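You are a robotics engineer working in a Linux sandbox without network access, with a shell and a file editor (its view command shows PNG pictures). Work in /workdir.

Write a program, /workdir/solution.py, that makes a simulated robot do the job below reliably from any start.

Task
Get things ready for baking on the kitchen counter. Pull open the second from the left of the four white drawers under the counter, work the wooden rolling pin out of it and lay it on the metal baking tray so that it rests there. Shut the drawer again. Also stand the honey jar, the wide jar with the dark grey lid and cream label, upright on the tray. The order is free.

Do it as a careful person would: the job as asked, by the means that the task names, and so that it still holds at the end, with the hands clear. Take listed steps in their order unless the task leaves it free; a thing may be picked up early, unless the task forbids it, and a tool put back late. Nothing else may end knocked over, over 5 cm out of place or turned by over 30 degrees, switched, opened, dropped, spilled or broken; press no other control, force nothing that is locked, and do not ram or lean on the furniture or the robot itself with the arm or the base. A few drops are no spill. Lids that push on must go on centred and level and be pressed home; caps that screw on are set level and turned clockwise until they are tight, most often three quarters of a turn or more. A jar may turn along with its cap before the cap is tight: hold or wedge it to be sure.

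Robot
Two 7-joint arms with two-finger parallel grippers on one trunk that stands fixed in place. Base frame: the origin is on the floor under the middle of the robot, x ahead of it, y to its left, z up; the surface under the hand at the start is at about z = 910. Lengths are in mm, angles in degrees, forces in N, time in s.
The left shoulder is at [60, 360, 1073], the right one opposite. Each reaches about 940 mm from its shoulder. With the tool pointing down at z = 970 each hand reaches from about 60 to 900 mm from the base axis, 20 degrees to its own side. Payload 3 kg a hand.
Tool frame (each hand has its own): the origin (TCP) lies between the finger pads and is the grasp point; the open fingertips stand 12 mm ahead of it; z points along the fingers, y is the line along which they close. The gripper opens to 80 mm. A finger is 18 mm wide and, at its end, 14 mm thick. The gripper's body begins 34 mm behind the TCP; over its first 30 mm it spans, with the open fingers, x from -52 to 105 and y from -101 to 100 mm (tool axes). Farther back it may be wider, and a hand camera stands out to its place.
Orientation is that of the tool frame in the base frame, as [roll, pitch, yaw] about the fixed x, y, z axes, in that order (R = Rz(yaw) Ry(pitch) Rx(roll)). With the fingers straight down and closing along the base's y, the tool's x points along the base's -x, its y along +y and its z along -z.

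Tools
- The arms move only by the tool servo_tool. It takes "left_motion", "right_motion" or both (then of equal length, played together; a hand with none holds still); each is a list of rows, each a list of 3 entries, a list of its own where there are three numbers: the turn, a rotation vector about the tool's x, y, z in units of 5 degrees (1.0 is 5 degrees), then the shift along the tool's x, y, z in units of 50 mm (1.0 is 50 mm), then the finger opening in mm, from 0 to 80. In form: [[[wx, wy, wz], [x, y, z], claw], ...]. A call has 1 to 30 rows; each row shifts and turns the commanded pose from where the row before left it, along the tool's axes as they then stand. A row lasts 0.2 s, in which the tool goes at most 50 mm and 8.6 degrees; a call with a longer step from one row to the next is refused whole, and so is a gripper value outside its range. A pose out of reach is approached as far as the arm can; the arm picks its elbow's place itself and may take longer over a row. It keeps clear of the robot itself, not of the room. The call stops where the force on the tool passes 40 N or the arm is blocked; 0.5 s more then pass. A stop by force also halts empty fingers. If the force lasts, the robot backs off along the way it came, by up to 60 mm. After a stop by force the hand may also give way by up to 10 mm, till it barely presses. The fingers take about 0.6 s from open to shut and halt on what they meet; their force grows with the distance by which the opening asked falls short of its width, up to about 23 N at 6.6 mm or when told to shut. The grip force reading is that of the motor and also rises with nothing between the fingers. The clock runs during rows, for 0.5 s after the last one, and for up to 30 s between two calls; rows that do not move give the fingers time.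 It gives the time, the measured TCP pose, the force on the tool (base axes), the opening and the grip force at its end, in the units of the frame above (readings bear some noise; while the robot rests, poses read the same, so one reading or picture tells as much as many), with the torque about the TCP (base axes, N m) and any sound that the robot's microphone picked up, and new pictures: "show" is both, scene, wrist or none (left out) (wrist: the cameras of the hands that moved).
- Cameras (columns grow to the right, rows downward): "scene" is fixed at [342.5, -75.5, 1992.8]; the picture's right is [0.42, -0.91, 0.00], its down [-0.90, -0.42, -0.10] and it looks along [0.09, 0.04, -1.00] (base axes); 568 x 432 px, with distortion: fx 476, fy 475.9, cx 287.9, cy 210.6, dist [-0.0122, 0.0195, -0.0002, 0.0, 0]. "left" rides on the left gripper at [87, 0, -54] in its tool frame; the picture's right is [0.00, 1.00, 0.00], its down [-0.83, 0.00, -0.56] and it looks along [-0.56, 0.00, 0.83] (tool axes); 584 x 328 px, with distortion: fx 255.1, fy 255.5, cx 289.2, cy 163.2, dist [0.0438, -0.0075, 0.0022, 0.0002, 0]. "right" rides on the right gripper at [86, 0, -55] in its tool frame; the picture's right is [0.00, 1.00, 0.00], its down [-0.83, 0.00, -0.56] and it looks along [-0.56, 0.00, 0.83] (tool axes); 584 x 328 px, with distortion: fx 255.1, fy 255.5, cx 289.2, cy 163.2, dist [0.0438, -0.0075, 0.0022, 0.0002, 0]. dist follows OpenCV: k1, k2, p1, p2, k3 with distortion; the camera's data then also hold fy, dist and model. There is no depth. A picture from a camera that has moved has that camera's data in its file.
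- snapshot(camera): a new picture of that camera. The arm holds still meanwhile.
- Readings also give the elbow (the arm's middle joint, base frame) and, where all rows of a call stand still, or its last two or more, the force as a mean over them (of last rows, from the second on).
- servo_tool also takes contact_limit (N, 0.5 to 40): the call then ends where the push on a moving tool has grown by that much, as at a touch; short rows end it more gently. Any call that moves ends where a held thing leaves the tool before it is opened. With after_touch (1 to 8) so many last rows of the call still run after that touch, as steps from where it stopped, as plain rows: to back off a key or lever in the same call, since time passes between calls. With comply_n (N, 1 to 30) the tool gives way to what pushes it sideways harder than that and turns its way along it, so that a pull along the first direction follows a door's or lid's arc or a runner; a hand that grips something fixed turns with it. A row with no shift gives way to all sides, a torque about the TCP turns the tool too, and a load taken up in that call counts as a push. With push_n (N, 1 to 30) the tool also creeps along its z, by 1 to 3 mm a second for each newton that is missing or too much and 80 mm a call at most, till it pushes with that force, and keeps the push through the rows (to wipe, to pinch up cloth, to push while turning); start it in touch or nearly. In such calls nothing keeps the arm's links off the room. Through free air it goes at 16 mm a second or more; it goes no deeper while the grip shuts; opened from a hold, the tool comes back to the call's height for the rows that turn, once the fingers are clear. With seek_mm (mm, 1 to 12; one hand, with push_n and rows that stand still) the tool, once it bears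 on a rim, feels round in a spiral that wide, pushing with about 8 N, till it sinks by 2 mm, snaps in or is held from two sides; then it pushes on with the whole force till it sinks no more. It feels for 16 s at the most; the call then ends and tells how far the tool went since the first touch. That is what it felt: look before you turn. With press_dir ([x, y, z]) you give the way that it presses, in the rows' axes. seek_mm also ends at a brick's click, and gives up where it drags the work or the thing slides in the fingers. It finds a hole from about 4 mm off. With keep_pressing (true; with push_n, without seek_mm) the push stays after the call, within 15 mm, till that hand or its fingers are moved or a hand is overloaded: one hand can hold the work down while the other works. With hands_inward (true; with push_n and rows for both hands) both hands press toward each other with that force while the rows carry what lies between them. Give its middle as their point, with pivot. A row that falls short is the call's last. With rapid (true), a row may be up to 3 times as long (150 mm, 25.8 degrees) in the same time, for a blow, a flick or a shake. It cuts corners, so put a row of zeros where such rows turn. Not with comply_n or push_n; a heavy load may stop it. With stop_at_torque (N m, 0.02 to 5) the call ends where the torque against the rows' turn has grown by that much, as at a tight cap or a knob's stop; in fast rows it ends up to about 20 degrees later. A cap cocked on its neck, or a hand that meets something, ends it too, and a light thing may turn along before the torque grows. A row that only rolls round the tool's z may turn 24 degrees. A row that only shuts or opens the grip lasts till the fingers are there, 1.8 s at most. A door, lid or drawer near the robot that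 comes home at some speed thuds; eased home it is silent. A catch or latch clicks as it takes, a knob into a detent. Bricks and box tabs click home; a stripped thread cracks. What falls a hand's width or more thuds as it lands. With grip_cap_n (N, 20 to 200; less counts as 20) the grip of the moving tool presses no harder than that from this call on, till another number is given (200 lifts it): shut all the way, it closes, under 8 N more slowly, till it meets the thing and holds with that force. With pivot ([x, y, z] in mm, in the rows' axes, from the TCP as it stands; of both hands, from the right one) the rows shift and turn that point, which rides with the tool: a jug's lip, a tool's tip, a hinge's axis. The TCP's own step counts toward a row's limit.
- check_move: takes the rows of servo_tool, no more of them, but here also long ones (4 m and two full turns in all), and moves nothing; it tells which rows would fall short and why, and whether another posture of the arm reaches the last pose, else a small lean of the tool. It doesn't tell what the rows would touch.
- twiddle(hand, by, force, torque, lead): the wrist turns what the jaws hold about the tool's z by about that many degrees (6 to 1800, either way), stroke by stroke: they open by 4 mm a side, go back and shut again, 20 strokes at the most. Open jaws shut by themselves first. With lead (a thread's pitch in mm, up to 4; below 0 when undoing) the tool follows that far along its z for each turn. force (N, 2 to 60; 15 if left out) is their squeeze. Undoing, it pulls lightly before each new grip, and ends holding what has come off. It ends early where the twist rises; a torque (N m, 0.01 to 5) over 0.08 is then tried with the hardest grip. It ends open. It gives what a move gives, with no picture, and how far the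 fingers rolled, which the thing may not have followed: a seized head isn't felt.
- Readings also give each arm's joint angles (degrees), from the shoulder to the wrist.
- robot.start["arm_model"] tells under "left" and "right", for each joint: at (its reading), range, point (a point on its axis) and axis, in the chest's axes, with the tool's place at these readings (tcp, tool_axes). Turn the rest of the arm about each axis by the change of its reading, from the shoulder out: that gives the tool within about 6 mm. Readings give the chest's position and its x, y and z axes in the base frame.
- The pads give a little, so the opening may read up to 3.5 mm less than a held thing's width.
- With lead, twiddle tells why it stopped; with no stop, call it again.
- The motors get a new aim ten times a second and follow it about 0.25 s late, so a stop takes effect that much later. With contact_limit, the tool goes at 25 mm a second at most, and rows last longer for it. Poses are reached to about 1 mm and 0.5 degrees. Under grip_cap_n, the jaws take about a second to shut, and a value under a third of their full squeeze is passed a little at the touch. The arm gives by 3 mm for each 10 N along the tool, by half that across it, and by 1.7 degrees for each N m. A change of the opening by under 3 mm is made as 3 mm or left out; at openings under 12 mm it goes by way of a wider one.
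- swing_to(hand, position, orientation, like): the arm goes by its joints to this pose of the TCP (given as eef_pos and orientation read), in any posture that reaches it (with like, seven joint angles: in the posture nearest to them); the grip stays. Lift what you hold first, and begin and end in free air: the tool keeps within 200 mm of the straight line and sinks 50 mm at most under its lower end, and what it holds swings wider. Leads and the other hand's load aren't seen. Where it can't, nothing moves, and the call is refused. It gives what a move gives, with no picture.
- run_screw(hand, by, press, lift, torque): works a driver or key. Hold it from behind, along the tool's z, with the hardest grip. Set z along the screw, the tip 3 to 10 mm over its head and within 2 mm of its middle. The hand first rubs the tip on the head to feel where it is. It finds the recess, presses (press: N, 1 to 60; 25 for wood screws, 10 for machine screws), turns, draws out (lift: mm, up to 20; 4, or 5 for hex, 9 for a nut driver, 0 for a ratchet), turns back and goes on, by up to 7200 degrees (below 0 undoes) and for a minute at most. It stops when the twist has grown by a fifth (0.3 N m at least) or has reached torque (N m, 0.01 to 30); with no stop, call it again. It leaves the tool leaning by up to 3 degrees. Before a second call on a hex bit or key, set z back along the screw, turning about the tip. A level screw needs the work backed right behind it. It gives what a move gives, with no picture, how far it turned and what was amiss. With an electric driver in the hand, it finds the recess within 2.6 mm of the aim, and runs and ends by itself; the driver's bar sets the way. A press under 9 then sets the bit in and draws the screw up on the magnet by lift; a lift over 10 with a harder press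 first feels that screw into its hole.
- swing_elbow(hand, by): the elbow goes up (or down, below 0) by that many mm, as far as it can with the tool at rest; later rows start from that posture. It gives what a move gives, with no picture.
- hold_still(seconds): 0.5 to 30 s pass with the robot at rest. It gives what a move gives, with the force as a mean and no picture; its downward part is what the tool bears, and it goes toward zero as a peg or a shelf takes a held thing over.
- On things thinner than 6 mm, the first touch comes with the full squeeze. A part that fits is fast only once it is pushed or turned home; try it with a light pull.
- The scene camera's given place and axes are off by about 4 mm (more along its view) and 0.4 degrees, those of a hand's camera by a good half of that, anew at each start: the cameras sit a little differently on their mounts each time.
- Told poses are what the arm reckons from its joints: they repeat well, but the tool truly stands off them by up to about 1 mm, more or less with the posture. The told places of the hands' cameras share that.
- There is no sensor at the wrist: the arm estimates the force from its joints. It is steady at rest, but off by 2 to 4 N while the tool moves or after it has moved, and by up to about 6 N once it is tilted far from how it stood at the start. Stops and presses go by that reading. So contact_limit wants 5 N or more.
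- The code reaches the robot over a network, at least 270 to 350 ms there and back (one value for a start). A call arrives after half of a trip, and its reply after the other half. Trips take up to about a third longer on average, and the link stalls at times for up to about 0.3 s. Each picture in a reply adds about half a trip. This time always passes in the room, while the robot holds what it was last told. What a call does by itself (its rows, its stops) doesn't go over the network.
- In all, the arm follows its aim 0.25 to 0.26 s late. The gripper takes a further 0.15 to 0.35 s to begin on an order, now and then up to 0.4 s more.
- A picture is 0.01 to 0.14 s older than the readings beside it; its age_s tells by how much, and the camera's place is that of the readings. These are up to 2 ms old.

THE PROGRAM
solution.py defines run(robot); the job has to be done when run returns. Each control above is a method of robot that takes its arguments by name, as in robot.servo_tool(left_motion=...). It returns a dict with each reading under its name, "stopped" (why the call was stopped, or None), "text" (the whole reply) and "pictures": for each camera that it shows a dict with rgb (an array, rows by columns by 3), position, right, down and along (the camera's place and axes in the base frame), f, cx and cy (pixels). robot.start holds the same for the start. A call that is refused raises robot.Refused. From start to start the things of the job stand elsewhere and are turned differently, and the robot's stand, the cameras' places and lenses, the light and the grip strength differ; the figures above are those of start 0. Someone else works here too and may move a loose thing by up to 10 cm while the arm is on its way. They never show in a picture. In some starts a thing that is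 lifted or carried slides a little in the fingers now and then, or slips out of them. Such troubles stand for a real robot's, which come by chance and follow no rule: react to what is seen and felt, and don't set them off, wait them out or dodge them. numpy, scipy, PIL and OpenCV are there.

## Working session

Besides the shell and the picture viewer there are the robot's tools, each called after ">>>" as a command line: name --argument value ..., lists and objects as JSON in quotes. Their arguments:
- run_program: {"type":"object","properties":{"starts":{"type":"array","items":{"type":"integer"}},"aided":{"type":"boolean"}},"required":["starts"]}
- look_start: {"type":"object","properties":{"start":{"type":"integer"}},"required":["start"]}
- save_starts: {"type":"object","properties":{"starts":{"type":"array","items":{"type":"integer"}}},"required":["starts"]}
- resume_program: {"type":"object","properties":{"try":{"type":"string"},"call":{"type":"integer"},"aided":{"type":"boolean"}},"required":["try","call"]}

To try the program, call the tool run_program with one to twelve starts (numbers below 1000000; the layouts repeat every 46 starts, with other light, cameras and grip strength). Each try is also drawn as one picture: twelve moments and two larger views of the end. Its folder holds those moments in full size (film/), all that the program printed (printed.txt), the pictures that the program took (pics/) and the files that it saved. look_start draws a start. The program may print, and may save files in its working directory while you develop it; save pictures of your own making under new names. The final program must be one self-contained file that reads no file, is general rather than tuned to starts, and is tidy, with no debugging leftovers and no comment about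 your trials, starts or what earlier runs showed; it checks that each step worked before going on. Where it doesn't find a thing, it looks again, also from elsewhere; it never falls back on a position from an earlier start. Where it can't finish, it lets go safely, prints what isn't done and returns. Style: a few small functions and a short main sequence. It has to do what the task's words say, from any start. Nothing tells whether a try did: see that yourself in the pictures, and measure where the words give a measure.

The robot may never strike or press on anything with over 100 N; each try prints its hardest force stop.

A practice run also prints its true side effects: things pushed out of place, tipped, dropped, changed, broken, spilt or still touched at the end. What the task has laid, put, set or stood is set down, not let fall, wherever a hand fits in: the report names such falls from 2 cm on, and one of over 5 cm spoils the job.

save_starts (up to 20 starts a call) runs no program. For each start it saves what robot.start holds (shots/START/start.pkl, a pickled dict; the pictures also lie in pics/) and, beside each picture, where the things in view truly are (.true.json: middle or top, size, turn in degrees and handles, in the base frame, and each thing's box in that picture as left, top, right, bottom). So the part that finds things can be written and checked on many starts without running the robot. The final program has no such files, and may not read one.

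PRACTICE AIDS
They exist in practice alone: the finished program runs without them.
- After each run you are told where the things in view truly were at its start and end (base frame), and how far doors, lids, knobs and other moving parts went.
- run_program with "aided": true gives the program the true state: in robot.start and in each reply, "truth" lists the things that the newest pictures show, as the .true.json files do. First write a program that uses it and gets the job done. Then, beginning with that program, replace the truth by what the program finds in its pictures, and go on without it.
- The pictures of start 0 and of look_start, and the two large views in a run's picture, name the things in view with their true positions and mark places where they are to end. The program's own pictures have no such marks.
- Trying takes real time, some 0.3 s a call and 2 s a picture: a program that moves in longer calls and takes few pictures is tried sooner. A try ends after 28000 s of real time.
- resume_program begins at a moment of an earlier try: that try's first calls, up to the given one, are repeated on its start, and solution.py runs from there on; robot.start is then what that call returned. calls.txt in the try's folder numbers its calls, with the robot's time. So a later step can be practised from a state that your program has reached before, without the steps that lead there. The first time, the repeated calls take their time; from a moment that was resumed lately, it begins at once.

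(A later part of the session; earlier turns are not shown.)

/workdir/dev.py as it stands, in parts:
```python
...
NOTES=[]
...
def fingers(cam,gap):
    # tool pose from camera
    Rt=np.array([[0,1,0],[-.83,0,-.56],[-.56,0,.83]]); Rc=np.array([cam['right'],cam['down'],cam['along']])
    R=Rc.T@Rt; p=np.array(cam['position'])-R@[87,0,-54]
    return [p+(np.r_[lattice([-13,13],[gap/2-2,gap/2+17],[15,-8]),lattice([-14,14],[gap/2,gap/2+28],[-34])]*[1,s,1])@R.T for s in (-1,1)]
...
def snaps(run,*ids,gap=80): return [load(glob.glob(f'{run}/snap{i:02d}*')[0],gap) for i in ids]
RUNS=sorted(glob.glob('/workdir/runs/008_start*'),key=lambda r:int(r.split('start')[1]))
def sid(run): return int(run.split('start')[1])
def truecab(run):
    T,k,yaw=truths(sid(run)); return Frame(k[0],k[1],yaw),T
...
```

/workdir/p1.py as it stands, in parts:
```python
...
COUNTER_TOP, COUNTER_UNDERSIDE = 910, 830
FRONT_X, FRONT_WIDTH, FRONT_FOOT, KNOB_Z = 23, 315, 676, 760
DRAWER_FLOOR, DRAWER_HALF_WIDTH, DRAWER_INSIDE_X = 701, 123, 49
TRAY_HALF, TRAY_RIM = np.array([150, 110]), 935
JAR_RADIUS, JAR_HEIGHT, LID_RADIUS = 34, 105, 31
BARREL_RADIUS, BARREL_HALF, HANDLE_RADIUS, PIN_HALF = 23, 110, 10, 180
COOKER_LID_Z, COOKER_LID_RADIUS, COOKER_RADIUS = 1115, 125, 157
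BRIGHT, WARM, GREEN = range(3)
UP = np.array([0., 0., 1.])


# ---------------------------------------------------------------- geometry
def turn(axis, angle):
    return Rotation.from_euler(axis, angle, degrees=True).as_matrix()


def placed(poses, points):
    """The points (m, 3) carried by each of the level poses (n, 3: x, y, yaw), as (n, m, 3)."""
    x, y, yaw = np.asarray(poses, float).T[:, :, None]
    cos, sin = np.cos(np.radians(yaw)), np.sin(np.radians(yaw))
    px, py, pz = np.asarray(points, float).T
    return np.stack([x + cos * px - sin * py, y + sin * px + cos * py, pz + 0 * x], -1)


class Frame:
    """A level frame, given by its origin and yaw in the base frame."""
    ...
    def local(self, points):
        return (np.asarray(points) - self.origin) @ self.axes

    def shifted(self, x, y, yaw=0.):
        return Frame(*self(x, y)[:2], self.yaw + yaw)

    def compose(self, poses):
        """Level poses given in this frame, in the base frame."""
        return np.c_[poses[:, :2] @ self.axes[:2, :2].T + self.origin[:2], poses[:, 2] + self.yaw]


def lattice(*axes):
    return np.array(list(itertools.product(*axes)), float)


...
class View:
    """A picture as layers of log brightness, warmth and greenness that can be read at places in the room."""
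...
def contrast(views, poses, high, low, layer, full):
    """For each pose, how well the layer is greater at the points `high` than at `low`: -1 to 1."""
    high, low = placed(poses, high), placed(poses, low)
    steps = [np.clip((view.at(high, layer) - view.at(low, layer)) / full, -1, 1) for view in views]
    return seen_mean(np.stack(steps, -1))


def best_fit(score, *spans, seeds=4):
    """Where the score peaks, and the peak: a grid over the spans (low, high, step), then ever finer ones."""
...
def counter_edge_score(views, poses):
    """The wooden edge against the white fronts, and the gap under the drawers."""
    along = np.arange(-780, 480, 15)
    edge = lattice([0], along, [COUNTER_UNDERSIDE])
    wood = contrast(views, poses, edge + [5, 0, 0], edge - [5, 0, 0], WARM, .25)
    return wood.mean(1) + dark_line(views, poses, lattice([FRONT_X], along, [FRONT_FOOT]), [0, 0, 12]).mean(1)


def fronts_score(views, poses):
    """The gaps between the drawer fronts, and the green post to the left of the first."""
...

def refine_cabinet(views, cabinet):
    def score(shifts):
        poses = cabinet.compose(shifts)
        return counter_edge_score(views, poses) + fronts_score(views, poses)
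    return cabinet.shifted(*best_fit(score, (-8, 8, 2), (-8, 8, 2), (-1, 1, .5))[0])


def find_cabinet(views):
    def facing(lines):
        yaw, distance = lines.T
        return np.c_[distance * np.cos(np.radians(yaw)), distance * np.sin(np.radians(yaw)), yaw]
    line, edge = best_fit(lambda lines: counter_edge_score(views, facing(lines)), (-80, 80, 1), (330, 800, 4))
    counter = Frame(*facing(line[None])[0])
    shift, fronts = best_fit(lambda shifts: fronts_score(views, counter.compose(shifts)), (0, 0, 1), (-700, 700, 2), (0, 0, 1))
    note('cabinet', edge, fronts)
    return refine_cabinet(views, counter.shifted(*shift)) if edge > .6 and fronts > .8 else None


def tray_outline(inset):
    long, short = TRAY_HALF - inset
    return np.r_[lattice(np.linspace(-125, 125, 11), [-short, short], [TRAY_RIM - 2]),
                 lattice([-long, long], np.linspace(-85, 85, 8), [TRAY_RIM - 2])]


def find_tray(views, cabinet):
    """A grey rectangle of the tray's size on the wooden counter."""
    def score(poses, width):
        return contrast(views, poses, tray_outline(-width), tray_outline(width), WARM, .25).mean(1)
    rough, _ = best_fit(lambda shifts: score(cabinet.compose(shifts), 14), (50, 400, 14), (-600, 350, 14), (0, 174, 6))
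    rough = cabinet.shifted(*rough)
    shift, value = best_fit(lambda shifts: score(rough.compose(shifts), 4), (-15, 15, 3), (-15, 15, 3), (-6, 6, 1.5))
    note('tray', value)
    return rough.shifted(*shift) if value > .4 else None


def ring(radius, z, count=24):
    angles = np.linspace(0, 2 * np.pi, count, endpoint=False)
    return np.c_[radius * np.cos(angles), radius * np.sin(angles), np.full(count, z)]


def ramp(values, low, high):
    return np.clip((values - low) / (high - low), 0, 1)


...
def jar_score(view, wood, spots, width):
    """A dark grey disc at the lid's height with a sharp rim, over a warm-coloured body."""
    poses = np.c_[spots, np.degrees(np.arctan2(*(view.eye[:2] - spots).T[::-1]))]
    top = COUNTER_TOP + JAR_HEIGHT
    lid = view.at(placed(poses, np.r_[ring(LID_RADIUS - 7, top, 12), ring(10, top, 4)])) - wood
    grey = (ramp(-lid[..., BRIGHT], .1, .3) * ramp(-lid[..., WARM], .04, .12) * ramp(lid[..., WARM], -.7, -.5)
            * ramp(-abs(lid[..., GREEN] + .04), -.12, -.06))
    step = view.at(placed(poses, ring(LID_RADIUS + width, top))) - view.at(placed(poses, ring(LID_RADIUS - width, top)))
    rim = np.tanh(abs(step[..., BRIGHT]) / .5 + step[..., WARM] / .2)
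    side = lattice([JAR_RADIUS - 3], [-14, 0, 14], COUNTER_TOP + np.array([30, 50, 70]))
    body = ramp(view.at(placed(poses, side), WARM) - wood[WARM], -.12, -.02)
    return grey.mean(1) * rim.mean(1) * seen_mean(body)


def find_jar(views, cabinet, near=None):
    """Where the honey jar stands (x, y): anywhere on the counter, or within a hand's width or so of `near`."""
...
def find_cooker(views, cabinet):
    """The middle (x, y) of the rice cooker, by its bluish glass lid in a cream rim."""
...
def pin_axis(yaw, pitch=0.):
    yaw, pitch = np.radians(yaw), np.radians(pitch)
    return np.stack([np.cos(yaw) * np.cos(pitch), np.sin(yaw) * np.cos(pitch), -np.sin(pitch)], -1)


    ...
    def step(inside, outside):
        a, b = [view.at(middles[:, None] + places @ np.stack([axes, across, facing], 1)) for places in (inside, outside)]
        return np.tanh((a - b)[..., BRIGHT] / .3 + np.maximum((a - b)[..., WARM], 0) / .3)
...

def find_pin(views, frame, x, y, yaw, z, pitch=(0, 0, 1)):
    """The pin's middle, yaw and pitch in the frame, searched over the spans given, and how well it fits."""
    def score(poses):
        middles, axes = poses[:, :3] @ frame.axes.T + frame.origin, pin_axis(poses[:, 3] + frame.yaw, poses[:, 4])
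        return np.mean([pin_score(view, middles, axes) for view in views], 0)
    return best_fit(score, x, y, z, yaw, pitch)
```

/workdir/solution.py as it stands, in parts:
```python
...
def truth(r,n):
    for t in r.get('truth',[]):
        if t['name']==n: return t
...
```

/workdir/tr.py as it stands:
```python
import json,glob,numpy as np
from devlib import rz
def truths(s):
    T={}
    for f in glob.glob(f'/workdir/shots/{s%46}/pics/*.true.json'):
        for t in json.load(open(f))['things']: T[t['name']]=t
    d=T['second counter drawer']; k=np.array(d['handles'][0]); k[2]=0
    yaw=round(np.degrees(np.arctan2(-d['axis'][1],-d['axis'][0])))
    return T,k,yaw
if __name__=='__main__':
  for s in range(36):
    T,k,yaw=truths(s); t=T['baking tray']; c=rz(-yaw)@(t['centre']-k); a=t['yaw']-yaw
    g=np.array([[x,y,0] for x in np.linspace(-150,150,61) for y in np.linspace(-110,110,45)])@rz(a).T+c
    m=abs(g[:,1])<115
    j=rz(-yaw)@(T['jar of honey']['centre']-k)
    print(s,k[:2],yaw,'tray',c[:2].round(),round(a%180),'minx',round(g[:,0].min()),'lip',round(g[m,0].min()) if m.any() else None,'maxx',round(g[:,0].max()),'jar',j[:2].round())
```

```bash
cd /workdir; python - <<'E'
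s=open('p1.py').read()
i=s.index('def refine_cabinet'); j=s.index('def tray_outline')
s=s[:i]+'''def find_cabinet(views):
    """The cabinet's frame, and whether the views leave no doubt of it."""
    def facing(lines):
        yaw, distance = lines.T
        return np.c_[distance * np.cos(np.radians(yaw)), distance * np.sin(np.radians(yaw)), yaw]
    line, edge = best_fit(lambda lines: counter_edge_score(views, facing(lines)), (-80, 80, 1), (330, 800, 4))
    counter = Frame(*facing(line[None])[0])
    shift, fronts = best_fit(lambda shifts: fronts_score(views, counter.compose(shifts)), FIXED, (-700, 700, 2), FIXED)
    note('cabinet', edge, fronts)
    return counter.shifted(*shift), edge > .7 and fronts > .9


def refine_cabinet(view, cabinet):
    """The cabinet's frame from a close view of the gaps beside the shut drawer; None if they aren't there."""
    gaps = lattice([FRONT_X], [-FRONT_WIDTH / 2, FRONT_WIDTH / 2], np.arange(690, 810, 3))

    def score(shifts):
        poses = cabinet.compose(shifts)
        return sum(contrast([view], poses, gaps + [0, side, 0], gaps, BRIGHT, 1.5) for side in (-7, -5, 5, 7)).mean(1)
    shift, value = best_fit(score, (-14, 14, 2), (-14, 14, 2), FIXED)
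    note('front', *shift, value)
    return cabinet.shifted(*shift) if value > .5 else None


def find_opening(view, cabinet):
    """How far the drawer is out, by the line between its white front and its wooden inside; None if unseen."""
    edge = lattice([DRAWER_PANEL_X], np.arange(-110, 111, 10), [DRAWER_PANEL_TOP])

    def score(shifts):
        return contrast([view], cabinet.compose(shifts), edge + [3, 0, 0], edge - [3, 0, 0], WARM, .6).mean(1)
    shift, value = best_fit(score, (-380, -55, 1), FIXED, FIXED)
    note('opening', -shift[0], value)
    return -shift[0] if value > .4 else None


'''+s[j:]
s=s.replace("DRAWER_FLOOR, DRAWER_HALF_WIDTH, DRAWER_INSIDE_X = 701, 123, 49","DRAWER_PANEL_X, DRAWER_PANEL_TOP, DRAWER_TRAVEL = 41, 826, 355\nDRAWER_FLOOR, DRAWER_HALF_WIDTH, DRAWER_INSIDE_X = 701, 123, 49")
s=s.replace("TRAY_HALF, TRAY_RIM = np.array([150, 110]), 935","TRAY_HALF, TRAY_FLOOR, TRAY_RIM = np.array([150, 110]), 917, 935")
s=s.replace("UP = np.array([0., 0., 1.])\n","UP = np.array([0., 0., 1.])\nFIXED = (0, 0, 1)\n")
s=s.replace("pitch=(0, 0, 1))","pitch=FIXED)")
s=s.replace('''def lattice(*axes):''','''def bearing(vector):
    return np.degrees(np.arctan2(vector[1], vector[0]))


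def lattice(*axes):''')
s=s.replace("np.degrees(np.arctan2(*(view.eye[:2] - spots).T[::-1]))","bearing((view.eye[:2] - spots).T)")
open('p1.py','w').write(s)
E
cat > p2.py <<'E'


# ---------------------------------------------------------------- moving

class Trouble(Exception):
    """A step has not worked."""


def tool(heading, tilt=0., spin=0.):
    """Tool axes: fingers down, then tipped toward the heading. The camera is behind them, at spin 180 ahead."""
    return turn('z', heading) @ turn('y', -tilt) @ np.diag([-1., 1., -1.]) @ turn('z', spin)


class Arm:
    """One arm. A pose is (position, axes) of the tool in the base frame; a way is a series of poses."""
    CAMERA_PLACE, CAMERA_TILT = np.array([87., 0., -54.]), 34
    DOWN_POSTURE, REACHING_POSTURE = (0, -20, 0, 120, 0, 80, 0), (0, 10, 0, 100, 0, 20, -180)

    def __init__(self, robot, name):
        self.robot, self.name, self.side = robot, name, 1 if name == 'left' else -1
        self.shoulder = np.array([60., 360. * self.side, 1073.])
        self.reply, self.claw = robot.start, 80

    @property
    def pose(self):
        angles = self.reply[self.name + '_orientation']
        return np.array(self.reply[self.name + '_eef_pos']), Rotation.from_euler('xyz', angles, degrees=True).as_matrix()

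    @property
    def gap(self):
        return self.reply[self.name + '_finger_gap']

    def distance(self, place):
        return np.linalg.norm(place[:2] - self.shoulder[:2])

    def rows(self, way, step, angle):
        (position, axes), rows = self.pose, []
        for target, target_axes in way:
            spin = Rotation.from_matrix(axes.T @ target_axes).as_rotvec()
            count = int(max(np.linalg.norm(target - position) / step, np.degrees(np.linalg.norm(spin)) / angle)) + 1
            for _ in range(count):
                rows.append([list(np.degrees(spin) / count / 5), list((target - position) @ axes / count / 50), float(self.claw)])
                axes = axes @ Rotation.from_rotvec(spin / count).as_matrix()
            position = target
        return rows

    def reaches(self, *way):
        return 'every row is in reach' in self.robot.check_move(**{self.name + '_motion': self.rows(way, 4000, 360)})['text']

    def move(self, *way, step=45, **options):
        """Follow the way at `step` mm a row, and tell whether the tool got to its end."""
        rows = self.rows(way, step, np.clip(step / 4, 1.5, 8))
        for first in range(0, len(rows), 30):
            self.reply = self.robot.servo_tool(**{self.name + '_motion': rows[first:first + 30]}, **options)
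            if self.reply['stopped']:
                return False
        (position, axes), (target, target_axes) = self.pose, way[-1]
        return np.linalg.norm(position - target) < 8 and Rotation.from_matrix(axes.T @ target_axes).magnitude() < .06

    def go(self, *way, **options):
        if not self.move(*way, **options):
            raise Trouble(f'the {self.name} arm was stopped short')

    def grip(self, claw):
        self.claw = claw
        self.reply = self.robot.servo_tool(**{self.name + '_motion': [[[0, 0, 0], [0, 0, 0], float(claw)]] * 2})

    def swing(self, position, axes, posture):
        angles = Rotation.from_matrix(axes).as_euler('xyz', degrees=True)
        try:
            self.reply = self.robot.swing_to(hand=self.name, position=list(position), orientation=list(angles), like=list(posture))
        except self.robot.Refused:
            self.move((position, axes))

    def within_reach(self, position, limit):
        """The position, pulled toward the shoulder till it is no farther from it than the limit."""
        return position + (self.shoulder - position) * [1, 1, 0] * max(0, 1 - limit / self.distance(position))

    def withdraw(self):
        """Back off along the fingers, then rise clear of everything on the counter."""
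        position, axes = self.pose
        if position[2] < 1190:
            position = position - axes[:, 2] * min(130, (1200 - position[2]) / max(-axes[2, 2], .1))
            self.move((position, axes), step=20)
            self.move((np.r_[position[:2], max(position[2], 1200)], axes))

    def park(self):
        place = np.array([330., 520. * self.side, 1250.])
        if np.linalg.norm(self.pose[0] - place) > 20:
            self.swing(place, tool(20 * self.side), self.DOWN_POSTURE)

    def aim(self, eye, target, limit=680):
        """Bring the camera to the eye, or as near to it as is handy, looking at the target."""
        position = eye
        for _ in range(3):
            sight = target - eye
            axes = tool(bearing(sight), np.degrees(np.arctan2(np.linalg.norm(sight[:2]), -sight[2])) - self.CAMERA_TILT)
            position = self.within_reach(eye - axes @ self.CAMERA_PLACE, limit)
            eye = position + axes @ self.CAMERA_PLACE
        self.move((position, axes))

    def look(self):
        (position, axes), half = self.pose, self.gap / 2
        finger = np.r_[lattice([-12, 12], [half - 1, half + 17], [14, -8]), lattice([-14, 14], [half, half + 28], [-34])]
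        covered = [position + finger * [1, side, 1] @ axes.T for side in (-1, 1)]
        return View(self.robot.snapshot(camera=self.name)['pictures'][self.name], covered)
E
cat > p3.py <<'E'


# ---------------------------------------------------------------- the job

class Kitchen:
    """The arms, and what is known of where things are."""

    def __init__(self, robot):
        self.robot, self.arms = robot, [Arm(robot, 'right'), Arm(robot, 'left')]
        self.cabinet = self.tray = self.jar = self.cooker = None
        self.opening = 0.

    @property
    def drawer(self):
        return self.cabinet.shifted(-self.opening, 0)

    def by_distance(self, place):
        return sorted(self.arms, key=lambda arm: arm.distance(place))

    def other(self, arm):
        return self.arms[1 - self.arms.index(arm)]

    def overhang(self):
        """How far the tray juts out over the drawer."""
        rim = self.cabinet.local(lattice(np.linspace(-150, 150, 31), np.linspace(-110, 110, 23), [0]) @ self.tray.axes.T + self.tray.origin)
        return -rim[abs(rim[:, 1]) < 135, 0].min(initial=0)

    def jar_is_on_tray(self):
        return self.jar is not None and (abs(self.tray.local([*self.jar, 0])[:2]) < TRAY_HALF - JAR_RADIUS).all()


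def locate_cabinet(kitchen):
    """Look at the drawer fronts with both hands; in doubt, face the counter squarely and look again."""
    for arm in kitchen.arms:
        place = np.array([290., 300. * arm.side, 1130.])
        arm.move((place + [60, 0, 90], tool(0)), (place, tool(0, 8)))
    for spread in (250, 100, 400, None):
        cabinet, sure = find_cabinet([arm.look() for arm in kitchen.arms])
        if sure:
            kitchen.cabinet = cabinet
            return
        if spread is None:
            raise Trouble('the drawers were not found')
        for arm in kitchen.arms:
            x, y, _ = cabinet.local([330., 330. * arm.side, 0])
            x = np.clip(x - 60, -380, -230)
            y = max(y * arm.side, spread - 100) * arm.side
            arm.aim(cabinet(x, y, 1190), cabinet(0, y, COUNTER_UNDERSIDE + 40))


def survey(kitchen):
    """Find the tray, the jar and the cooker from above, with the second hand too if the first misses one."""
    cabinet, views = kitchen.cabinet, []
    for arm in kitchen.by_distance(cabinet(300, -150)):
        kitchen.other(arm).park()
        arm.withdraw()
        for x, y, ahead in ((-50, -150, 260), (20, -200, 400), (20, -430, 400)):
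            arm.aim(cabinet(x, y, 1310), cabinet(x + ahead, y, COUNTER_TOP), 720)
            views.append(arm.look())
        tray, kitchen.jar = find_tray(views[::3], cabinet), find_jar(views, cabinet)
        kitchen.tray, kitchen.cooker = tray or kitchen.tray, find_cooker(views[-2:], cabinet)
        if tray and kitchen.jar is not None:
            return
    if not tray:
        raise Trouble('the tray was not found')


def watch_tray(kitchen, helper):
    """Post the free hand where it sees the tray past the working arm."""
    helper.park()
    middle = kitchen.cabinet.local(kitchen.tray.origin)
    helper.aim(kitchen.cabinet(40, middle[1] + 480 * helper.side, 1350), kitchen.tray(0, 0, COUNTER_TOP), 580)


def tray_has_moved(kitchen, arm):
    """Look at the tray with both hands, and note its new place if it is no longer where it was."""
    tray = find_tray([kitchen.other(arm).look(), arm.look()], kitchen.cabinet)
    if tray is None:
        return False
    corners = lattice([-150, 150], [-110, 110], [0]) @ tray.axes.T + tray.origin
    moved = abs(abs(kitchen.tray.local(corners)[:, :2]) - TRAY_HALF).max() > 12
    if moved:
        kitchen.tray = tray
    return moved


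# ---------------------------------------------------------------- the jar

JAR_TILT, JAR_GRIP_Z, JAR_LIFT = 58, COUNTER_TOP + JAR_HEIGHT - 10, 45


def at_jar(spot, heading, lift=0., back=0.):
    """The pose that holds the jar by its lid over the spot, or that stands back from there along the fingers."""
    axes = tool(heading, JAR_TILT, 180)
    return Frame(*spot, heading)(-3, 0, JAR_GRIP_Z + lift) - back * axes[:, 2], axes


def cooker_clearance(kitchen, spot, heading):
    if kitchen.cooker is None:
        return np.inf
    hand = placed([[*spot, heading]], lattice([-15, -50, -90], [-101, 101], [0]))[0]
    return np.linalg.norm(hand[:, :2] - kitchen.cooker, axis=1).min() - COOKER_RADIUS


def jar_heading(kitchen, arm, spot, lift):
    """A heading within reach from which the hand gets to the spot clear of the cooker, and how clear."""
    straight = bearing(spot - arm.shoulder[:2])
    headings = sorted(straight + np.arange(-52, 53, 4), key=lambda h: abs(h - straight) - 9 * min(cooker_clearance(kitchen, spot, h), 5))
    for heading in headings:
        if arm.reaches(at_jar(spot, heading, lift + 20, 40), at_jar(spot, heading, lift), at_jar(spot, heading, JAR_LIFT)):
            note('heading', straight, heading, cooker_clearance(kitchen, spot, heading))
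            return heading, cooker_clearance(kitchen, spot, heading)
    return None, -np.inf


def follow_jar(kitchen, arm):
    """Look at the jar from the hand that comes for it; tell how far it is from where it was thought to be."""
    spot = find_jar([arm.look()], kitchen.cabinet, kitchen.jar)
    if spot is None:
        raise Trouble('the jar is not where it was')
    shift, kitchen.jar = np.linalg.norm(spot - kitchen.jar), spot
    return shift


def pick_jar(kitchen, arm):
    arm.swing(*at_jar(kitchen.jar, bearing(kitchen.jar - arm.shoulder[:2]), 130, 200), arm.REACHING_POSTURE)
    follow_jar(kitchen, arm)
    heading, _ = jar_heading(kitchen, arm, kitchen.jar, 0)
    if heading is None:
        raise Trouble('the jar is out of reach')
    arm.go(at_jar(kitchen.jar, heading, 50, 140), at_jar(kitchen.jar, heading, 5, 75), step=30)
    if follow_jar(kitchen, arm) > 25:
        raise Trouble('the jar was moved')
    arm.move(at_jar(kitchen.jar, heading, 0, 55), at_jar(kitchen.jar, heading), step=5, contact_limit=7)
    if np.linalg.norm(arm.pose[0] - at_jar(kitchen.jar, heading)[0]) > 9:
        raise Trouble('the hand met something on its way to the jar')
    arm.grip(0)
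    check_grip(arm, 2 * LID_RADIUS, 'jar')
    retreat = Frame(*kitchen.jar, heading)(-70, 0)[:2]
    arm.go(at_jar(kitchen.jar, heading, JAR_LIFT), at_jar(retreat, heading, JAR_LIFT), step=18)


def check_grip(arm, width, name):
    if abs(arm.gap - width) > 8:
        raise Trouble(f'the {name} is not in the hand')


def jar_corner(kitchen, arm):
    """The tray's corner for the jar, far back so that the pin can come from the front, and the heading there."""
    corners = [kitchen.tray(x, y)[:2] for x in (-92, 92) for y in (-54, 54)]
    for corner in sorted(corners, key=lambda corner: -kitchen.cabinet.local([*corner, 0])[0]):
        heading, clearance = jar_heading(kitchen, arm, corner, 5)
        if clearance > 0:
            return corner, heading
    raise Trouble('the tray is out of reach')


def set_down(arm, pose, highest):
    """Lower what the hand holds toward the pose till it touches, which must be under the given height."""
    arm.move(pose, step=2, contact_limit=6)
    if arm.pose[0][2] > highest:
        raise Trouble('something is in the way on the tray')


def put_jar(kitchen, arm):
    for _ in range(3):
        corner, heading = jar_corner(kitchen, arm)
        arm.go(at_jar(corner, heading, JAR_LIFT), step=22)
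        check_grip(arm, 2 * LID_RADIUS, 'jar')
        if not tray_has_moved(kitchen, arm):
            break
    set_down(arm, at_jar(corner, heading, -2), JAR_GRIP_Z + 22)
    check_grip(arm, 2 * LID_RADIUS, 'jar')
    arm.grip(80)
    arm.go(at_jar(corner, heading, 10, 70), step=12)
    kitchen.jar = corner
    follow_jar(kitchen, arm)


def stand_jar(kitchen):
    survey(kitchen)
    if kitchen.jar is None:
        raise Trouble('the jar was not found')
    if not kitchen.jar_is_on_tray():
        arm, helper = kitchen.by_distance(kitchen.jar)
        watch_tray(kitchen, helper)
        pick_jar(kitchen, arm)
        put_jar(kitchen, arm)
    if not kitchen.jar_is_on_tray():
        raise Trouble('the jar is not on the tray')


# ---------------------------------------------------------------- the drawer

KNOB_TILT, KNOB_WIDTH, HOOK_Z, FINGER_HALF = 58, 27, 814, 9


def knob_way(kitchen, opening, lean):
    """The way from above the counter's edge down to the knob of the drawer at that opening."""
    cabinet = kitchen.cabinet
    x = min(-opening - 10, -95 - kitchen.overhang() / 2)
    half, axes = [cabinet.axes @ turn('x', -lean * part) @ tool(0, KNOB_TILT * part) for part in (.5, 1)]
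    above = cabinet(x, 0, KNOB_Z) + 42 * cabinet.axes @ turn('x', -lean) @ UP
    return [(cabinet(x, 0, 1140), tool(cabinet.yaw)), (cabinet(x, 0, 970), half), (above, axes), (cabinet(-opening, 0, KNOB_Z), axes)]


def slide_by_knob(kitchen, target):
    """Take the knob, slide the drawer to the target opening, and let go."""
    for arm, lean in [(arm, -size * arm.side) for size in (15, 30, 0) for arm in kitchen.arms]:
        if arm.reaches(*knob_way(kitchen, kitchen.opening, lean), *knob_way(kitchen, target, lean)[::-1]):
            break
    else:
        raise Trouble('the knob is out of reach')
    note('knob', arm.name, lean)
    kitchen.other(arm).park()
    arm.claw = 56
    arm.go(*knob_way(kitchen, kitchen.opening, lean)[:3])
    if kitchen.opening == 0:
        kitchen.cabinet = refine_cabinet(arm.look(), kitchen.cabinet) or kitchen.cabinet
    knob, axes = knob_way(kitchen, kitchen.opening, lean)[-1]
    arm.move((knob, axes), step=5, contact_limit=8)
    arm.grip(0)
    check_grip(arm, KNOB_WIDTH, 'knob')
    if target > 0:
        arm.move((kitchen.cabinet(-target, 0, KNOB_Z), axes), step=12)
    else:
        arm.move((kitchen.cabinet(-20, 0, KNOB_Z), axes), step=10)
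        arm.move((kitchen.cabinet(9, 0, KNOB_Z), axes), step=3, contact_limit=25)
    check_grip(arm, KNOB_WIDTH, 'knob')
    kitchen.opening = max(-kitchen.cabinet.local(arm.pose[0])[0], 0)
    arm.grip(56)
    way = knob_way(kitchen, kitchen.opening, lean)[2::-1]
    arm.go(way[0], step=15)
    arm.go(*way[1:])
    return arm


def slide_by_edge(kitchen, target):
    """Slide the open drawer on by the top edge of its front, with the shut fingers behind it or before it."""
    cabinet, outward = kitchen.cabinet, target > kitchen.opening
    touch, clear = (DRAWER_PANEL_X + FINGER_HALF, 18) if outward else (FRONT_X - FINGER_HALF, -18)
    start, end = touch - kitchen.opening + clear, touch - target
    way = [(cabinet(x, 0, z), tool(cabinet.yaw)) for x, z in
           ((start, 1000), (start, 850), (start, HOOK_Z), (end, HOOK_Z), (end + clear, HOOK_Z), (end + clear, 930))]
    arm = next((arm for arm in sorted(kitchen.arms, key=lambda arm: np.linalg.norm(arm.pose[0] - way[0][0])) if arm.reaches(*way)), None)
    if arm is None:
        raise Trouble("the drawer's edge is out of reach")
    kitchen.other(arm).park()
    arm.claw = 0
    arm.go(*way[:2], step=35)
    arm.go(way[2], step=5, contact_limit=8)
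    arm.move(way[3], step=12)
    arm.go(*way[4:], step=25)
    kitchen.opening = find_opening(arm.look(), cabinet) or 0.
    if abs(kitchen.opening - target) > 12:
        raise Trouble('the drawer did not follow the hand')
    kitchen.opening = target


def open_drawer(kitchen):
    """Pull the drawer part way by its knob, then as far as it goes without meeting the robot's table."""
    cabinet = kitchen.cabinet
    corners_x = min(cabinet(FRONT_X, side * FRONT_WIDTH / 2)[0] for side in (-1, 1))
    widest = min(DRAWER_TRAVEL, (corners_x - ROBOT_TABLE_X - 12) / cabinet.axes[0, 0])
    part = max(145, 125 + kitchen.overhang())
    if kitchen.opening < part - 8:
        slide_by_knob(kitchen, part)
    if kitchen.opening < part - 8:
        raise Trouble('the drawer did not open')
    if kitchen.opening < widest - 12:
        slide_by_edge(kitchen, widest)


def shut_drawer(kitchen):
    part = max(120, 85 + kitchen.overhang() + PIN_HALF - TRAY_HALF[0])
    if kitchen.opening > part + 30:
        slide_by_edge(kitchen, part)
    slide_by_knob(kitchen, 0)
    if kitchen.opening > 5:
        raise Trouble('the drawer did not shut')


# ---------------------------------------------------------------- the pin

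PIN_Z, PIN_FRONTMOST, HAND_FRONTMOST, PIN_CARRY_Z = DRAWER_FLOOR + BARREL_RADIUS, 238, 163, 990


def at_pin(frame, middle, yaw=0., pitch=0., roll=0., along=0., rise=2.):
    """The pose astride the pin's barrel, `along` it from its middle and `rise` back from its axis."""
    axes = frame.axes @ turn('z', yaw) @ turn('y', pitch) @ turn('x', roll)
    return frame(*middle) + axes @ [along, 0, rise], axes @ tool(0)


def see_pin_in_drawer(kitchen, arm):
    drawer, views = kitchen.drawer, []
    for z, tilt in ((1000, -10), (890, 0)):
        arm.go((drawer(170, 0, z), tool(drawer.yaw, tilt)))
        views.append(arm.look())
    pin, value = find_pin(views, drawer, (205, 335, 10), (-102, 102, 6), (-36, 36, 3), (PIN_Z, PIN_Z, 1))
    note('pin', *pin, value)
    if value < .55:
        raise Trouble('the pin was not found in the drawer')
    return pin[:3], pin[3]


def rake_pin(kitchen, arm, middle, yaw, along):
    """Bring a pin that lies too near a wall for the hand toward the drawer's middle, between half-open fingers."""
    drawer, spot = kitchen.drawer, middle + along * pin_axis(yaw)
    roll = np.clip(.4 * spot[1], -30, 30)
    arm.claw = np.clip(2 * ((DRAWER_HALF_WIDTH - abs(spot[1]) - 4) / np.cos(np.radians(roll)) - 14), 26, 54)
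    arm.go(at_pin(drawer, spot + 100 * UP, yaw, roll=roll, rise=45), at_pin(drawer, spot, yaw, roll=roll, rise=45), step=25)
    if arm.move(at_pin(drawer, spot, yaw, roll=roll, rise=13), step=3, contact_limit=6):
        arm.move(at_pin(drawer, spot * [1, 0, 1], yaw, rise=10), step=4, contact_limit=20)
    else:
        position, axes = arm.pose
        arm.move((position - drawer.axes[:, 1] * 40 * np.sign(spot[1]), axes), step=3, contact_limit=20)
    position, axes = arm.pose
    arm.go((position - 40 * axes[:, 2], axes), step=10)


def take_pin(kitchen, arm):
    """Get the pin straight, at the front and in the middle of the drawer, held near its middle; tell where."""
    drawer = kitchen.drawer
    for _ in range(8):
        arm.claw = 66
        middle, yaw = see_pin_in_drawer(kitchen, arm)
        hindmost = kitchen.opening - max(kitchen.overhang() + 62, 101 * abs(np.sin(np.radians(yaw))) + 48)
        along = (np.clip(middle[0] - 4, HAND_FRONTMOST, hindmost) - middle[0]) / np.cos(np.radians(yaw))
        side = (middle + along * pin_axis(yaw))[1]
        if abs(side) > 26:
            rake_pin(kitchen, arm, middle, yaw, along)
            continue
        arm.go(at_pin(drawer, middle + 70 * UP, yaw, roll=.4 * side, along=along, rise=35),
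               at_pin(drawer, middle, yaw, roll=.4 * side, along=along, rise=35), step=25)
        arm.go(at_pin(drawer, middle, yaw, roll=.4 * side, along=along), step=4, contact_limit=8)
        arm.grip(0)
        check_grip(arm, 2 * BARREL_RADIUS, 'pin')
        x = max(PIN_FRONTMOST, HAND_FRONTMOST - along)
        arm.go(at_pin(drawer, [x, 0, PIN_Z + 2], along=along), step=8)
        if along > -18 or (middle[0] - x < 8 and along > -40):
            return along
        arm.grip(60)
    raise Trouble('the pin could not be worked into reach')


def way_out(kitchen, along):
    """Lift the pin, tip its front up and draw it out between the drawer's front and the counter's edge."""
    drawer, under_edge = kitchen.drawer, COUNTER_UNDERSIDE - BARREL_RADIUS - 7
    slope = (DRAWER_PANEL_TOP + BARREL_RADIUS + 9 - under_edge) / (kitchen.opening - DRAWER_PANEL_X)
    pitch, clear = np.degrees(np.arctan(slope)), kitchen.opening - PIN_HALF - kitchen.overhang() - 14
    slanted = [at_pin(drawer, [x, 0, under_edge + slope * (kitchen.opening - x)], pitch=pitch, along=along) for x in (PIN_FRONTMOST, clear)]
    return [at_pin(drawer, [PIN_FRONTMOST, 0, 775], along=along), *slanted, at_pin(drawer, [clear, 0, PIN_CARRY_Z], along=along)]


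def way_to_tray(kitchen, arm, along, roll):
    """From over the drawer to the tray's long side across from the jar, ending with the handles on the rim."""
    tray, cabinet = kitchen.tray, kitchen.cabinet
    jar = tray.local([*kitchen.jar, 0] if kitchen.jar_is_on_tray() else cabinet(2000, 0))
    lane = cabinet.local(tray(-8 * np.sign(jar[0]), -44 * np.sign(jar[1])))
    yaw = (tray.yaw - cabinet.yaw + 90 + 15 * arm.side) % 180 - 90 - 15 * arm.side
    from_front = np.sign(jar[1]) * tray.axes[:, 1] @ cabinet.axes[:, 0] > -.1
    height = PIN_CARRY_Z if from_front else COUNTER_TOP + JAR_HEIGHT + 50
    roll *= np.sign(Frame(*cabinet(*lane)[:2], cabinet.yaw + yaw).local(arm.shoulder)[1]) * -1
    places = [(-90, lane[1] * .8, height), (lane[0], lane[1], height), (lane[0], lane[1], TRAY_RIM + HANDLE_RADIUS - 12)]
    return [at_pin(cabinet, place, yaw, roll=roll, along=along) for place in places]


def pin_plan(kitchen):
    """The arm that can take the pin all the way, and how far its hand has to lean at the tray."""
    for roll in (0, 12):
        for arm in kitchen.by_distance(kitchen.cabinet(-300, 0))[::-1]:
            down = [at_pin(kitchen.drawer, [PIN_FRONTMOST, 0, z]) for z in (1000, PIN_Z)]
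            if arm.reaches(*down, *way_out(kitchen, 0), *way_to_tray(kitchen, arm, 0, roll)):
                note('pin plan', arm.name, roll)
                return arm, roll
    raise Trouble('the tray is out of reach with the pin')


def pin_is_on_tray(kitchen, views):
    pin, value = find_pin(views, kitchen.tray, (-50, 50, 10), (-84, 84, 6), (-30, 30, 3), (942, 942, 1))
    note('pin on tray', *pin, value)
    return value > .6


def lay_pin(kitchen):
    arm, roll = pin_plan(kitchen)
    watch_tray(kitchen, kitchen.other(arm))
    along = take_pin(kitchen, arm)
    out = way_out(kitchen, along)
    arm.go(*out[:3], step=5, contact_limit=12)
    arm.go(out[3], way_to_tray(kitchen, arm, along, roll)[0], step=25)
    for _ in range(3):
        _, over, down = way_to_tray(kitchen, arm, along, roll)
        arm.go(over, step=22)
        check_grip(arm, 2 * BARREL_RADIUS, 'pin')
        if not tray_has_moved(kitchen, arm):
            break
    set_down(arm, down, TRAY_RIM + 30)
    arm.grip(58)
    position, axes = arm.pose
    arm.go((position - 40 * axes[:, 2], axes), step=8)
    arm.withdraw()
    if not pin_is_on_tray(kitchen, [kitchen.other(arm).look(), arm.look()]):
        raise Trouble('the pin is not on the tray')


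# ---------------------------------------------------------------- the sequence

def let_go(kitchen):
    """Set down whatever a hand still holds, and bring both hands up into free air."""
    for arm in kitchen.arms:
        if arm.claw == 0 and arm.gap > 36:
            position, axes = arm.pose
            arm.move((position - 150 * UP, axes), step=4, contact_limit=6)
        if arm.claw == 0:
            arm.grip(min(80, arm.gap + 18))
        arm.withdraw()
    for arm in kitchen.arms:
        arm.claw = 80
        arm.park()


def attempt(kitchen, step, tries):
    """Try a step till it works, and tell whether it did."""
    for _ in range(tries):
        try:
            step(kitchen)
            return True
        except (Trouble, kitchen.robot.Refused) as trouble:
            print(f'{step.__name__}: {trouble}')
            let_go(kitchen)
    return False


def run(robot):
    kitchen = Kitchen(robot)
    if attempt(kitchen, locate_cabinet, 2):
        attempt(kitchen, stand_jar, 4)
        let_go(kitchen)
        if attempt(kitchen, open_drawer, 3):
            attempt(kitchen, lay_pin, 2)
        attempt(kitchen, shut_drawer, 3)
    let_go(kitchen)
E
sed -i 's/^COOKER_LID_Z.*/&\nROBOT_TABLE_X = 180/' p1.py
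cat > shim.py <<'E'


import sys as _sys, time as _time
def note(*a):
    print('  #', *[x if isinstance(x, str) else round(float(x), 2) for x in a])
class _Log:
    def __init__(s, robot):
        s._r, s.start, s.Refused, s.n = robot, robot.start, robot.Refused, 0
    def __getattr__(s, name):
        f = getattr(s._r, name)
        def call(**k):
            s.n += 1
            fr = _sys._getframe(1); who = []
            while fr and len(who) < 2:
                if fr.f_code.co_name not in ('move', 'go', 'call', '<genexpr>', '<listcomp>'): who.append(f'{fr.f_code.co_name}:{fr.f_lineno}')
                fr = fr.f_back
            try: r = f(**k)
            except s.Refused as e:
                print(s.n, name, who, 'REFUSED', e); raise
            h = k.get('hand') or k.get('camera') or ('left' if 'left_motion' in k else 'right')
            if name == 'check_move':
                if 'every row' not in r['text']: print(s.n, 'check', h, who[-1], r['text'][-150:].replace('\n', ' '))
            elif name == 'snapshot':
                print(s.n, 'snap', h, who[-1], *[(t['name'], t['centre'], t.get('yaw'), t.get('tilt'), t.get('now')) for t in r.get('truth', []) if t['name'] in ('rolling pin', 'jar of honey', 'baking tray', 'second counter drawer')])
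            else:
                print(s.n, name[:5], h, who[0] if who[0][:4] not in ('grip','swin') else who, r['clock'], r[h + '_eef_pos'], r[h + '_orientation'], 'F', r[h + '_contact_force'], 'gap', r[h + '_finger_gap'], r['stopped'] or '', ('SOUND ' + r['text'][r['text'].find('ound'):][:120]) if 'sound' in r['text'].lower() else '')
            return r
        return call
_run = run
def run(robot):
    import io, contextlib
    buf = io.StringIO()
    try:
        with contextlib.redirect_stdout(buf): _run(_Log(robot))
    finally:
        open('log.txt', 'w').write(buf.getvalue())
        print('\n'.join(l for l in buf.getvalue().split('\n') if l and not l[0].isdigit() and not l.startswith('  #')))
E
cat > mk2.sh <<'E'
#!/bin/bash
cd /workdir; cat p1.py p2.py p3.py shim.py > solution.py; python -m pyflakes solution.py 2>/dev/null; python -c "import ast;ast.parse(open('solution.py').read())"
E
chmod +x mk2.sh; ./mk2.sh; wc solution.py; cat > t11.py <<'E'
from dev import *
for run in RUNS:
    K,T=truecab(run); NOTES.clear()
    c,sure=find_cabinet(snaps(run,0,1))
    c2=refine_cabinet(snaps(run,9,gap=56)[0],c)
    o=find_opening(snaps(run,10,gap=0)[0],c2)
    print(sid(run),sure,np.r_[K.local(c.origin)[:2],c.yaw-K.yaw],K.local(c2.origin)[:2],NOTES,snaps(run,10)[0].truth['second counter drawer']['now'])
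E
python t11.py
```

```text
  873  4927 40351 solution.py
3 True [ 0.3  5.2 -0.2] [-0.  -1.5] [('cabinet', 1.18, 1.2), ('front', -0.26, -6.76, 0.0, 2.56), ('opening', 149.5, 0.92)] 146.4
4 True [ 2.   0.7 -0.2] [-0.2  0.2] [('cabinet', 1.22, 1.66), ('front', -2.26, -0.5, 0.0, 2.63), ('opening', 148.13, 0.91)] 144.9
6 True [ 0.2  6.1 -0.2] [-0.3 -0.1] [('cabinet', 0.89, 1.32), ('front', -0.5, -6.24, 0.0, 2.74), ('opening', 151.63, 0.91)] 145.1
9 True [-3.7 -2.5  0.1] [ 1.3 -1.8] [('cabinet', 1.27, 1.63), ('front', 5.0, 0.74, 0.0, 2.53), ('opening', 150.75, 0.91)] 145.2
10 True [-3.3 -1.2  0.1] [ 0.4 -2.7] [('cabinet', 1.11, 1.69), ('front', 3.76, -1.5, 0.0, 2.61), ('opening', 148.25, 0.91)] 144.0
15 True [ 3.1 -2.3 -0.2] [0.6 0. ] [('cabinet', 1.13, 1.7), ('front', -2.5, 2.26, 0.0, 2.6), ('opening', 142.87, 0.92)] 144.0
17 False [-1.9  1.2  0.1] [ 0.6 -0.8] [('cabinet', 0.58, 0.97), ('front', 2.5, -2.0, 0.0, 2.65), ('opening', 150.0, 0.92)] 144.7
26 True [0.5 0.5 0. ] [1.3 2.8] [('cabinet', 1.21, 1.31), ('front', 0.74, 2.26, 0.0, 2.31), ('opening', 148.25, 0.92)] 145.0
28 True [ 0.  -1.6  0.1] [ 1.8 -4.1] [('cabinet', 1.09, 1.79), ('front', 1.76, -2.5, 0.0, 2.69), ('opening', 146.13, 0.92)] 144.0
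29 True [-3.6  0.4 -0.1] [4.1 1.9] [('cabinet', 1.2, 1.71), ('front', 7.74, 1.5, 0.0, 2.7), ('opening', 152.0, 0.88)] 144.2
33 False [ 3.7  1.5 -0.1] [-1.8  0.7] [('cabinet', 0.5, 1.35), ('front', -5.5, -0.76, 0.0, 2.67), ('opening', 141.75, 0.92)] 145.0
47 False [-2.  -2.9 -0.6] [1.1 1.3] [('cabinet', 0.66, 0.88), ('front', 3.0, 4.26, 0.0, 2.64), ('opening', 146.25, 0.9)] 143.9
```

```bash
cd /workdir; sed -i 's/= 41, 826, 355/= 41, 824, 355/' p1.py; sed -i 's/DRAWER_PANEL_TOP + BARREL_RADIUS + 9 -/DRAWER_PANEL_TOP + BARREL_RADIUS + 11 -/' p3.py; ./mk2.sh; wc -l p?.py
```

```text
  287 p1.py
  106 p2.py
  443 p3.py
  836 total
```

>>> run_program --starts '[4,0]' --aided true

```text
start 4: the program ran to its end; ended at 207 s after 91 calls; force stops 0; side effects: none; picture: runs/009_start4/film.png
truly, at the start (base frame, mm): second counter drawer middle [721.0, 113.0, 731.0], slid to 0.0 (shut 0.0, open 370.0); baking tray middle [652.0, -116.0, 922.0], turned -58.0 degrees; jar of honey middle [892.0, -237.0, 962.0], turned 87.0 degrees; rice cooker lever middle [733.0, -512.0, 974.0], slid to -0.0 (shut 0.0, open 16.0); rice cooker lid middle [890.0, -490.0, 1135.0], turned -90.0 degrees; rice cooker pot middle [890.0, -490.0, 1033.0], turned -90.0 degrees; rice cooker middle [884.0, -491.0, 1005.0], turned -82.0 degrees
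truly, at the end (base frame, mm): second counter drawer middle [721.0, 113.0, 731.0], slid to -0.0 (shut 0.0, open 370.0); rolling pin middle [608.0, -131.0, 946.0], turned -149.0 degrees; baking tray middle [652.0, -116.0, 922.0], turned -59.0 degrees; jar of honey middle [744.0, -167.0, 966.0], turned 131.0 degrees
truly, parts that move: second counter drawer slides from 0 (shut) to 370 (open) mm: 0 at the start, 0 to 351.3 on the way, -0 at the end; rice cooker lever slides from 0 (shut) to 16 (open) mm: -0 at the start, -0 to -0 on the way, -0 at the end; third counter drawer slides from 0 (shut) to 370 (open) mm: 0 at the start, 0 to 0 on the way, 0 at the end; fourth counter drawer slides from 0 (shut) to 370 (open) mm: 0 at the start, 0 to 0 on the way, 0 at the end; first counter drawer slides from 0 (shut) to 370 (open) mm: 0 at the start, 0 to 0 on the way, 0 at the end; second counter door turns from 0 (shut) to 100 (open) degrees: 0 at the start, 0 to 0 on the way, 0 at the end

start 0: the program ran to its end; ended at 218 s after 110 calls; force stops 1, the hardest at 63 N; side effects: none; picture: runs/009_start0/film.png
truly, at the start (base frame, mm): second counter drawer middle [671.0, 163.0, 731.0], slid to 0.0 (shut 0.0, open 370.0); baking tray middle [623.0, 52.0, 922.0], turned -44.0 degrees; jar of honey middle [864.0, -160.0, 962.0], turned 19.0 degrees; rice cooker lid middle [840.0, -440.0, 1135.0], turned -90.0 degrees; rice cooker lever middle [683.0, -462.0, 974.0], slid to -0.0 (shut 0.0, open 16.0); rice cooker pot middle [840.0, -440.0, 1033.0], turned -90.0 degrees; rice cooker middle [834.0, -441.0, 1005.0], turned -82.0 degrees; jug of lemonade middle [943.0, 290.0, 995.0], turned 110.0 degrees
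truly, at the end (base frame, mm): second counter drawer middle [671.0, 163.0, 731.0], slid to 0.1 (shut 0.0, open 370.0); baking tray middle [661.0, 34.0, 922.0], turned -39.0 degrees; jar of honey middle [759.0, 17.0, 966.0], turned 96.0 degrees
truly, parts that move: second counter drawer slides from 0 (shut) to 370 (open) mm: 0 at the start, 0 to 21.2 on the way, 0.1 at the end; rice cooker lever slides from 0 (shut) to 16 (open) mm: -0 at the start, -0 to -0 on the way, -0 at the end; third counter drawer slides from 0 (shut) to 370 (open) mm: 0 at the start, 0 to 0 on the way, 0 at the end; left sliding window slides from 0 (shut) to 800 (open) mm: 0 at the start, 0 to 0 on the way, 0 at the end; fourth counter drawer slides from 0 (shut) to 370 (open) mm: 0 at the start, 0 to 0 on the way, 0 at the end; first counter drawer slides from 0 (shut) to 370 (open) mm: 0 at the start, 0 to 0 on the way, 0 at the end; second counter door turns from 0 (shut) to 100 (open) degrees: 0 at the start, 0 to 0 on the way, 0 at the end
stand_jar: the jar was moved
open_drawer: the knob is out of reach
open_drawer: the knob is out of reach
open_drawer: the knob is out of reach
shut_drawer: the right arm was stopped short
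shut_drawer: the right arm was stopped short
shut_drawer: the right arm was stopped short
```

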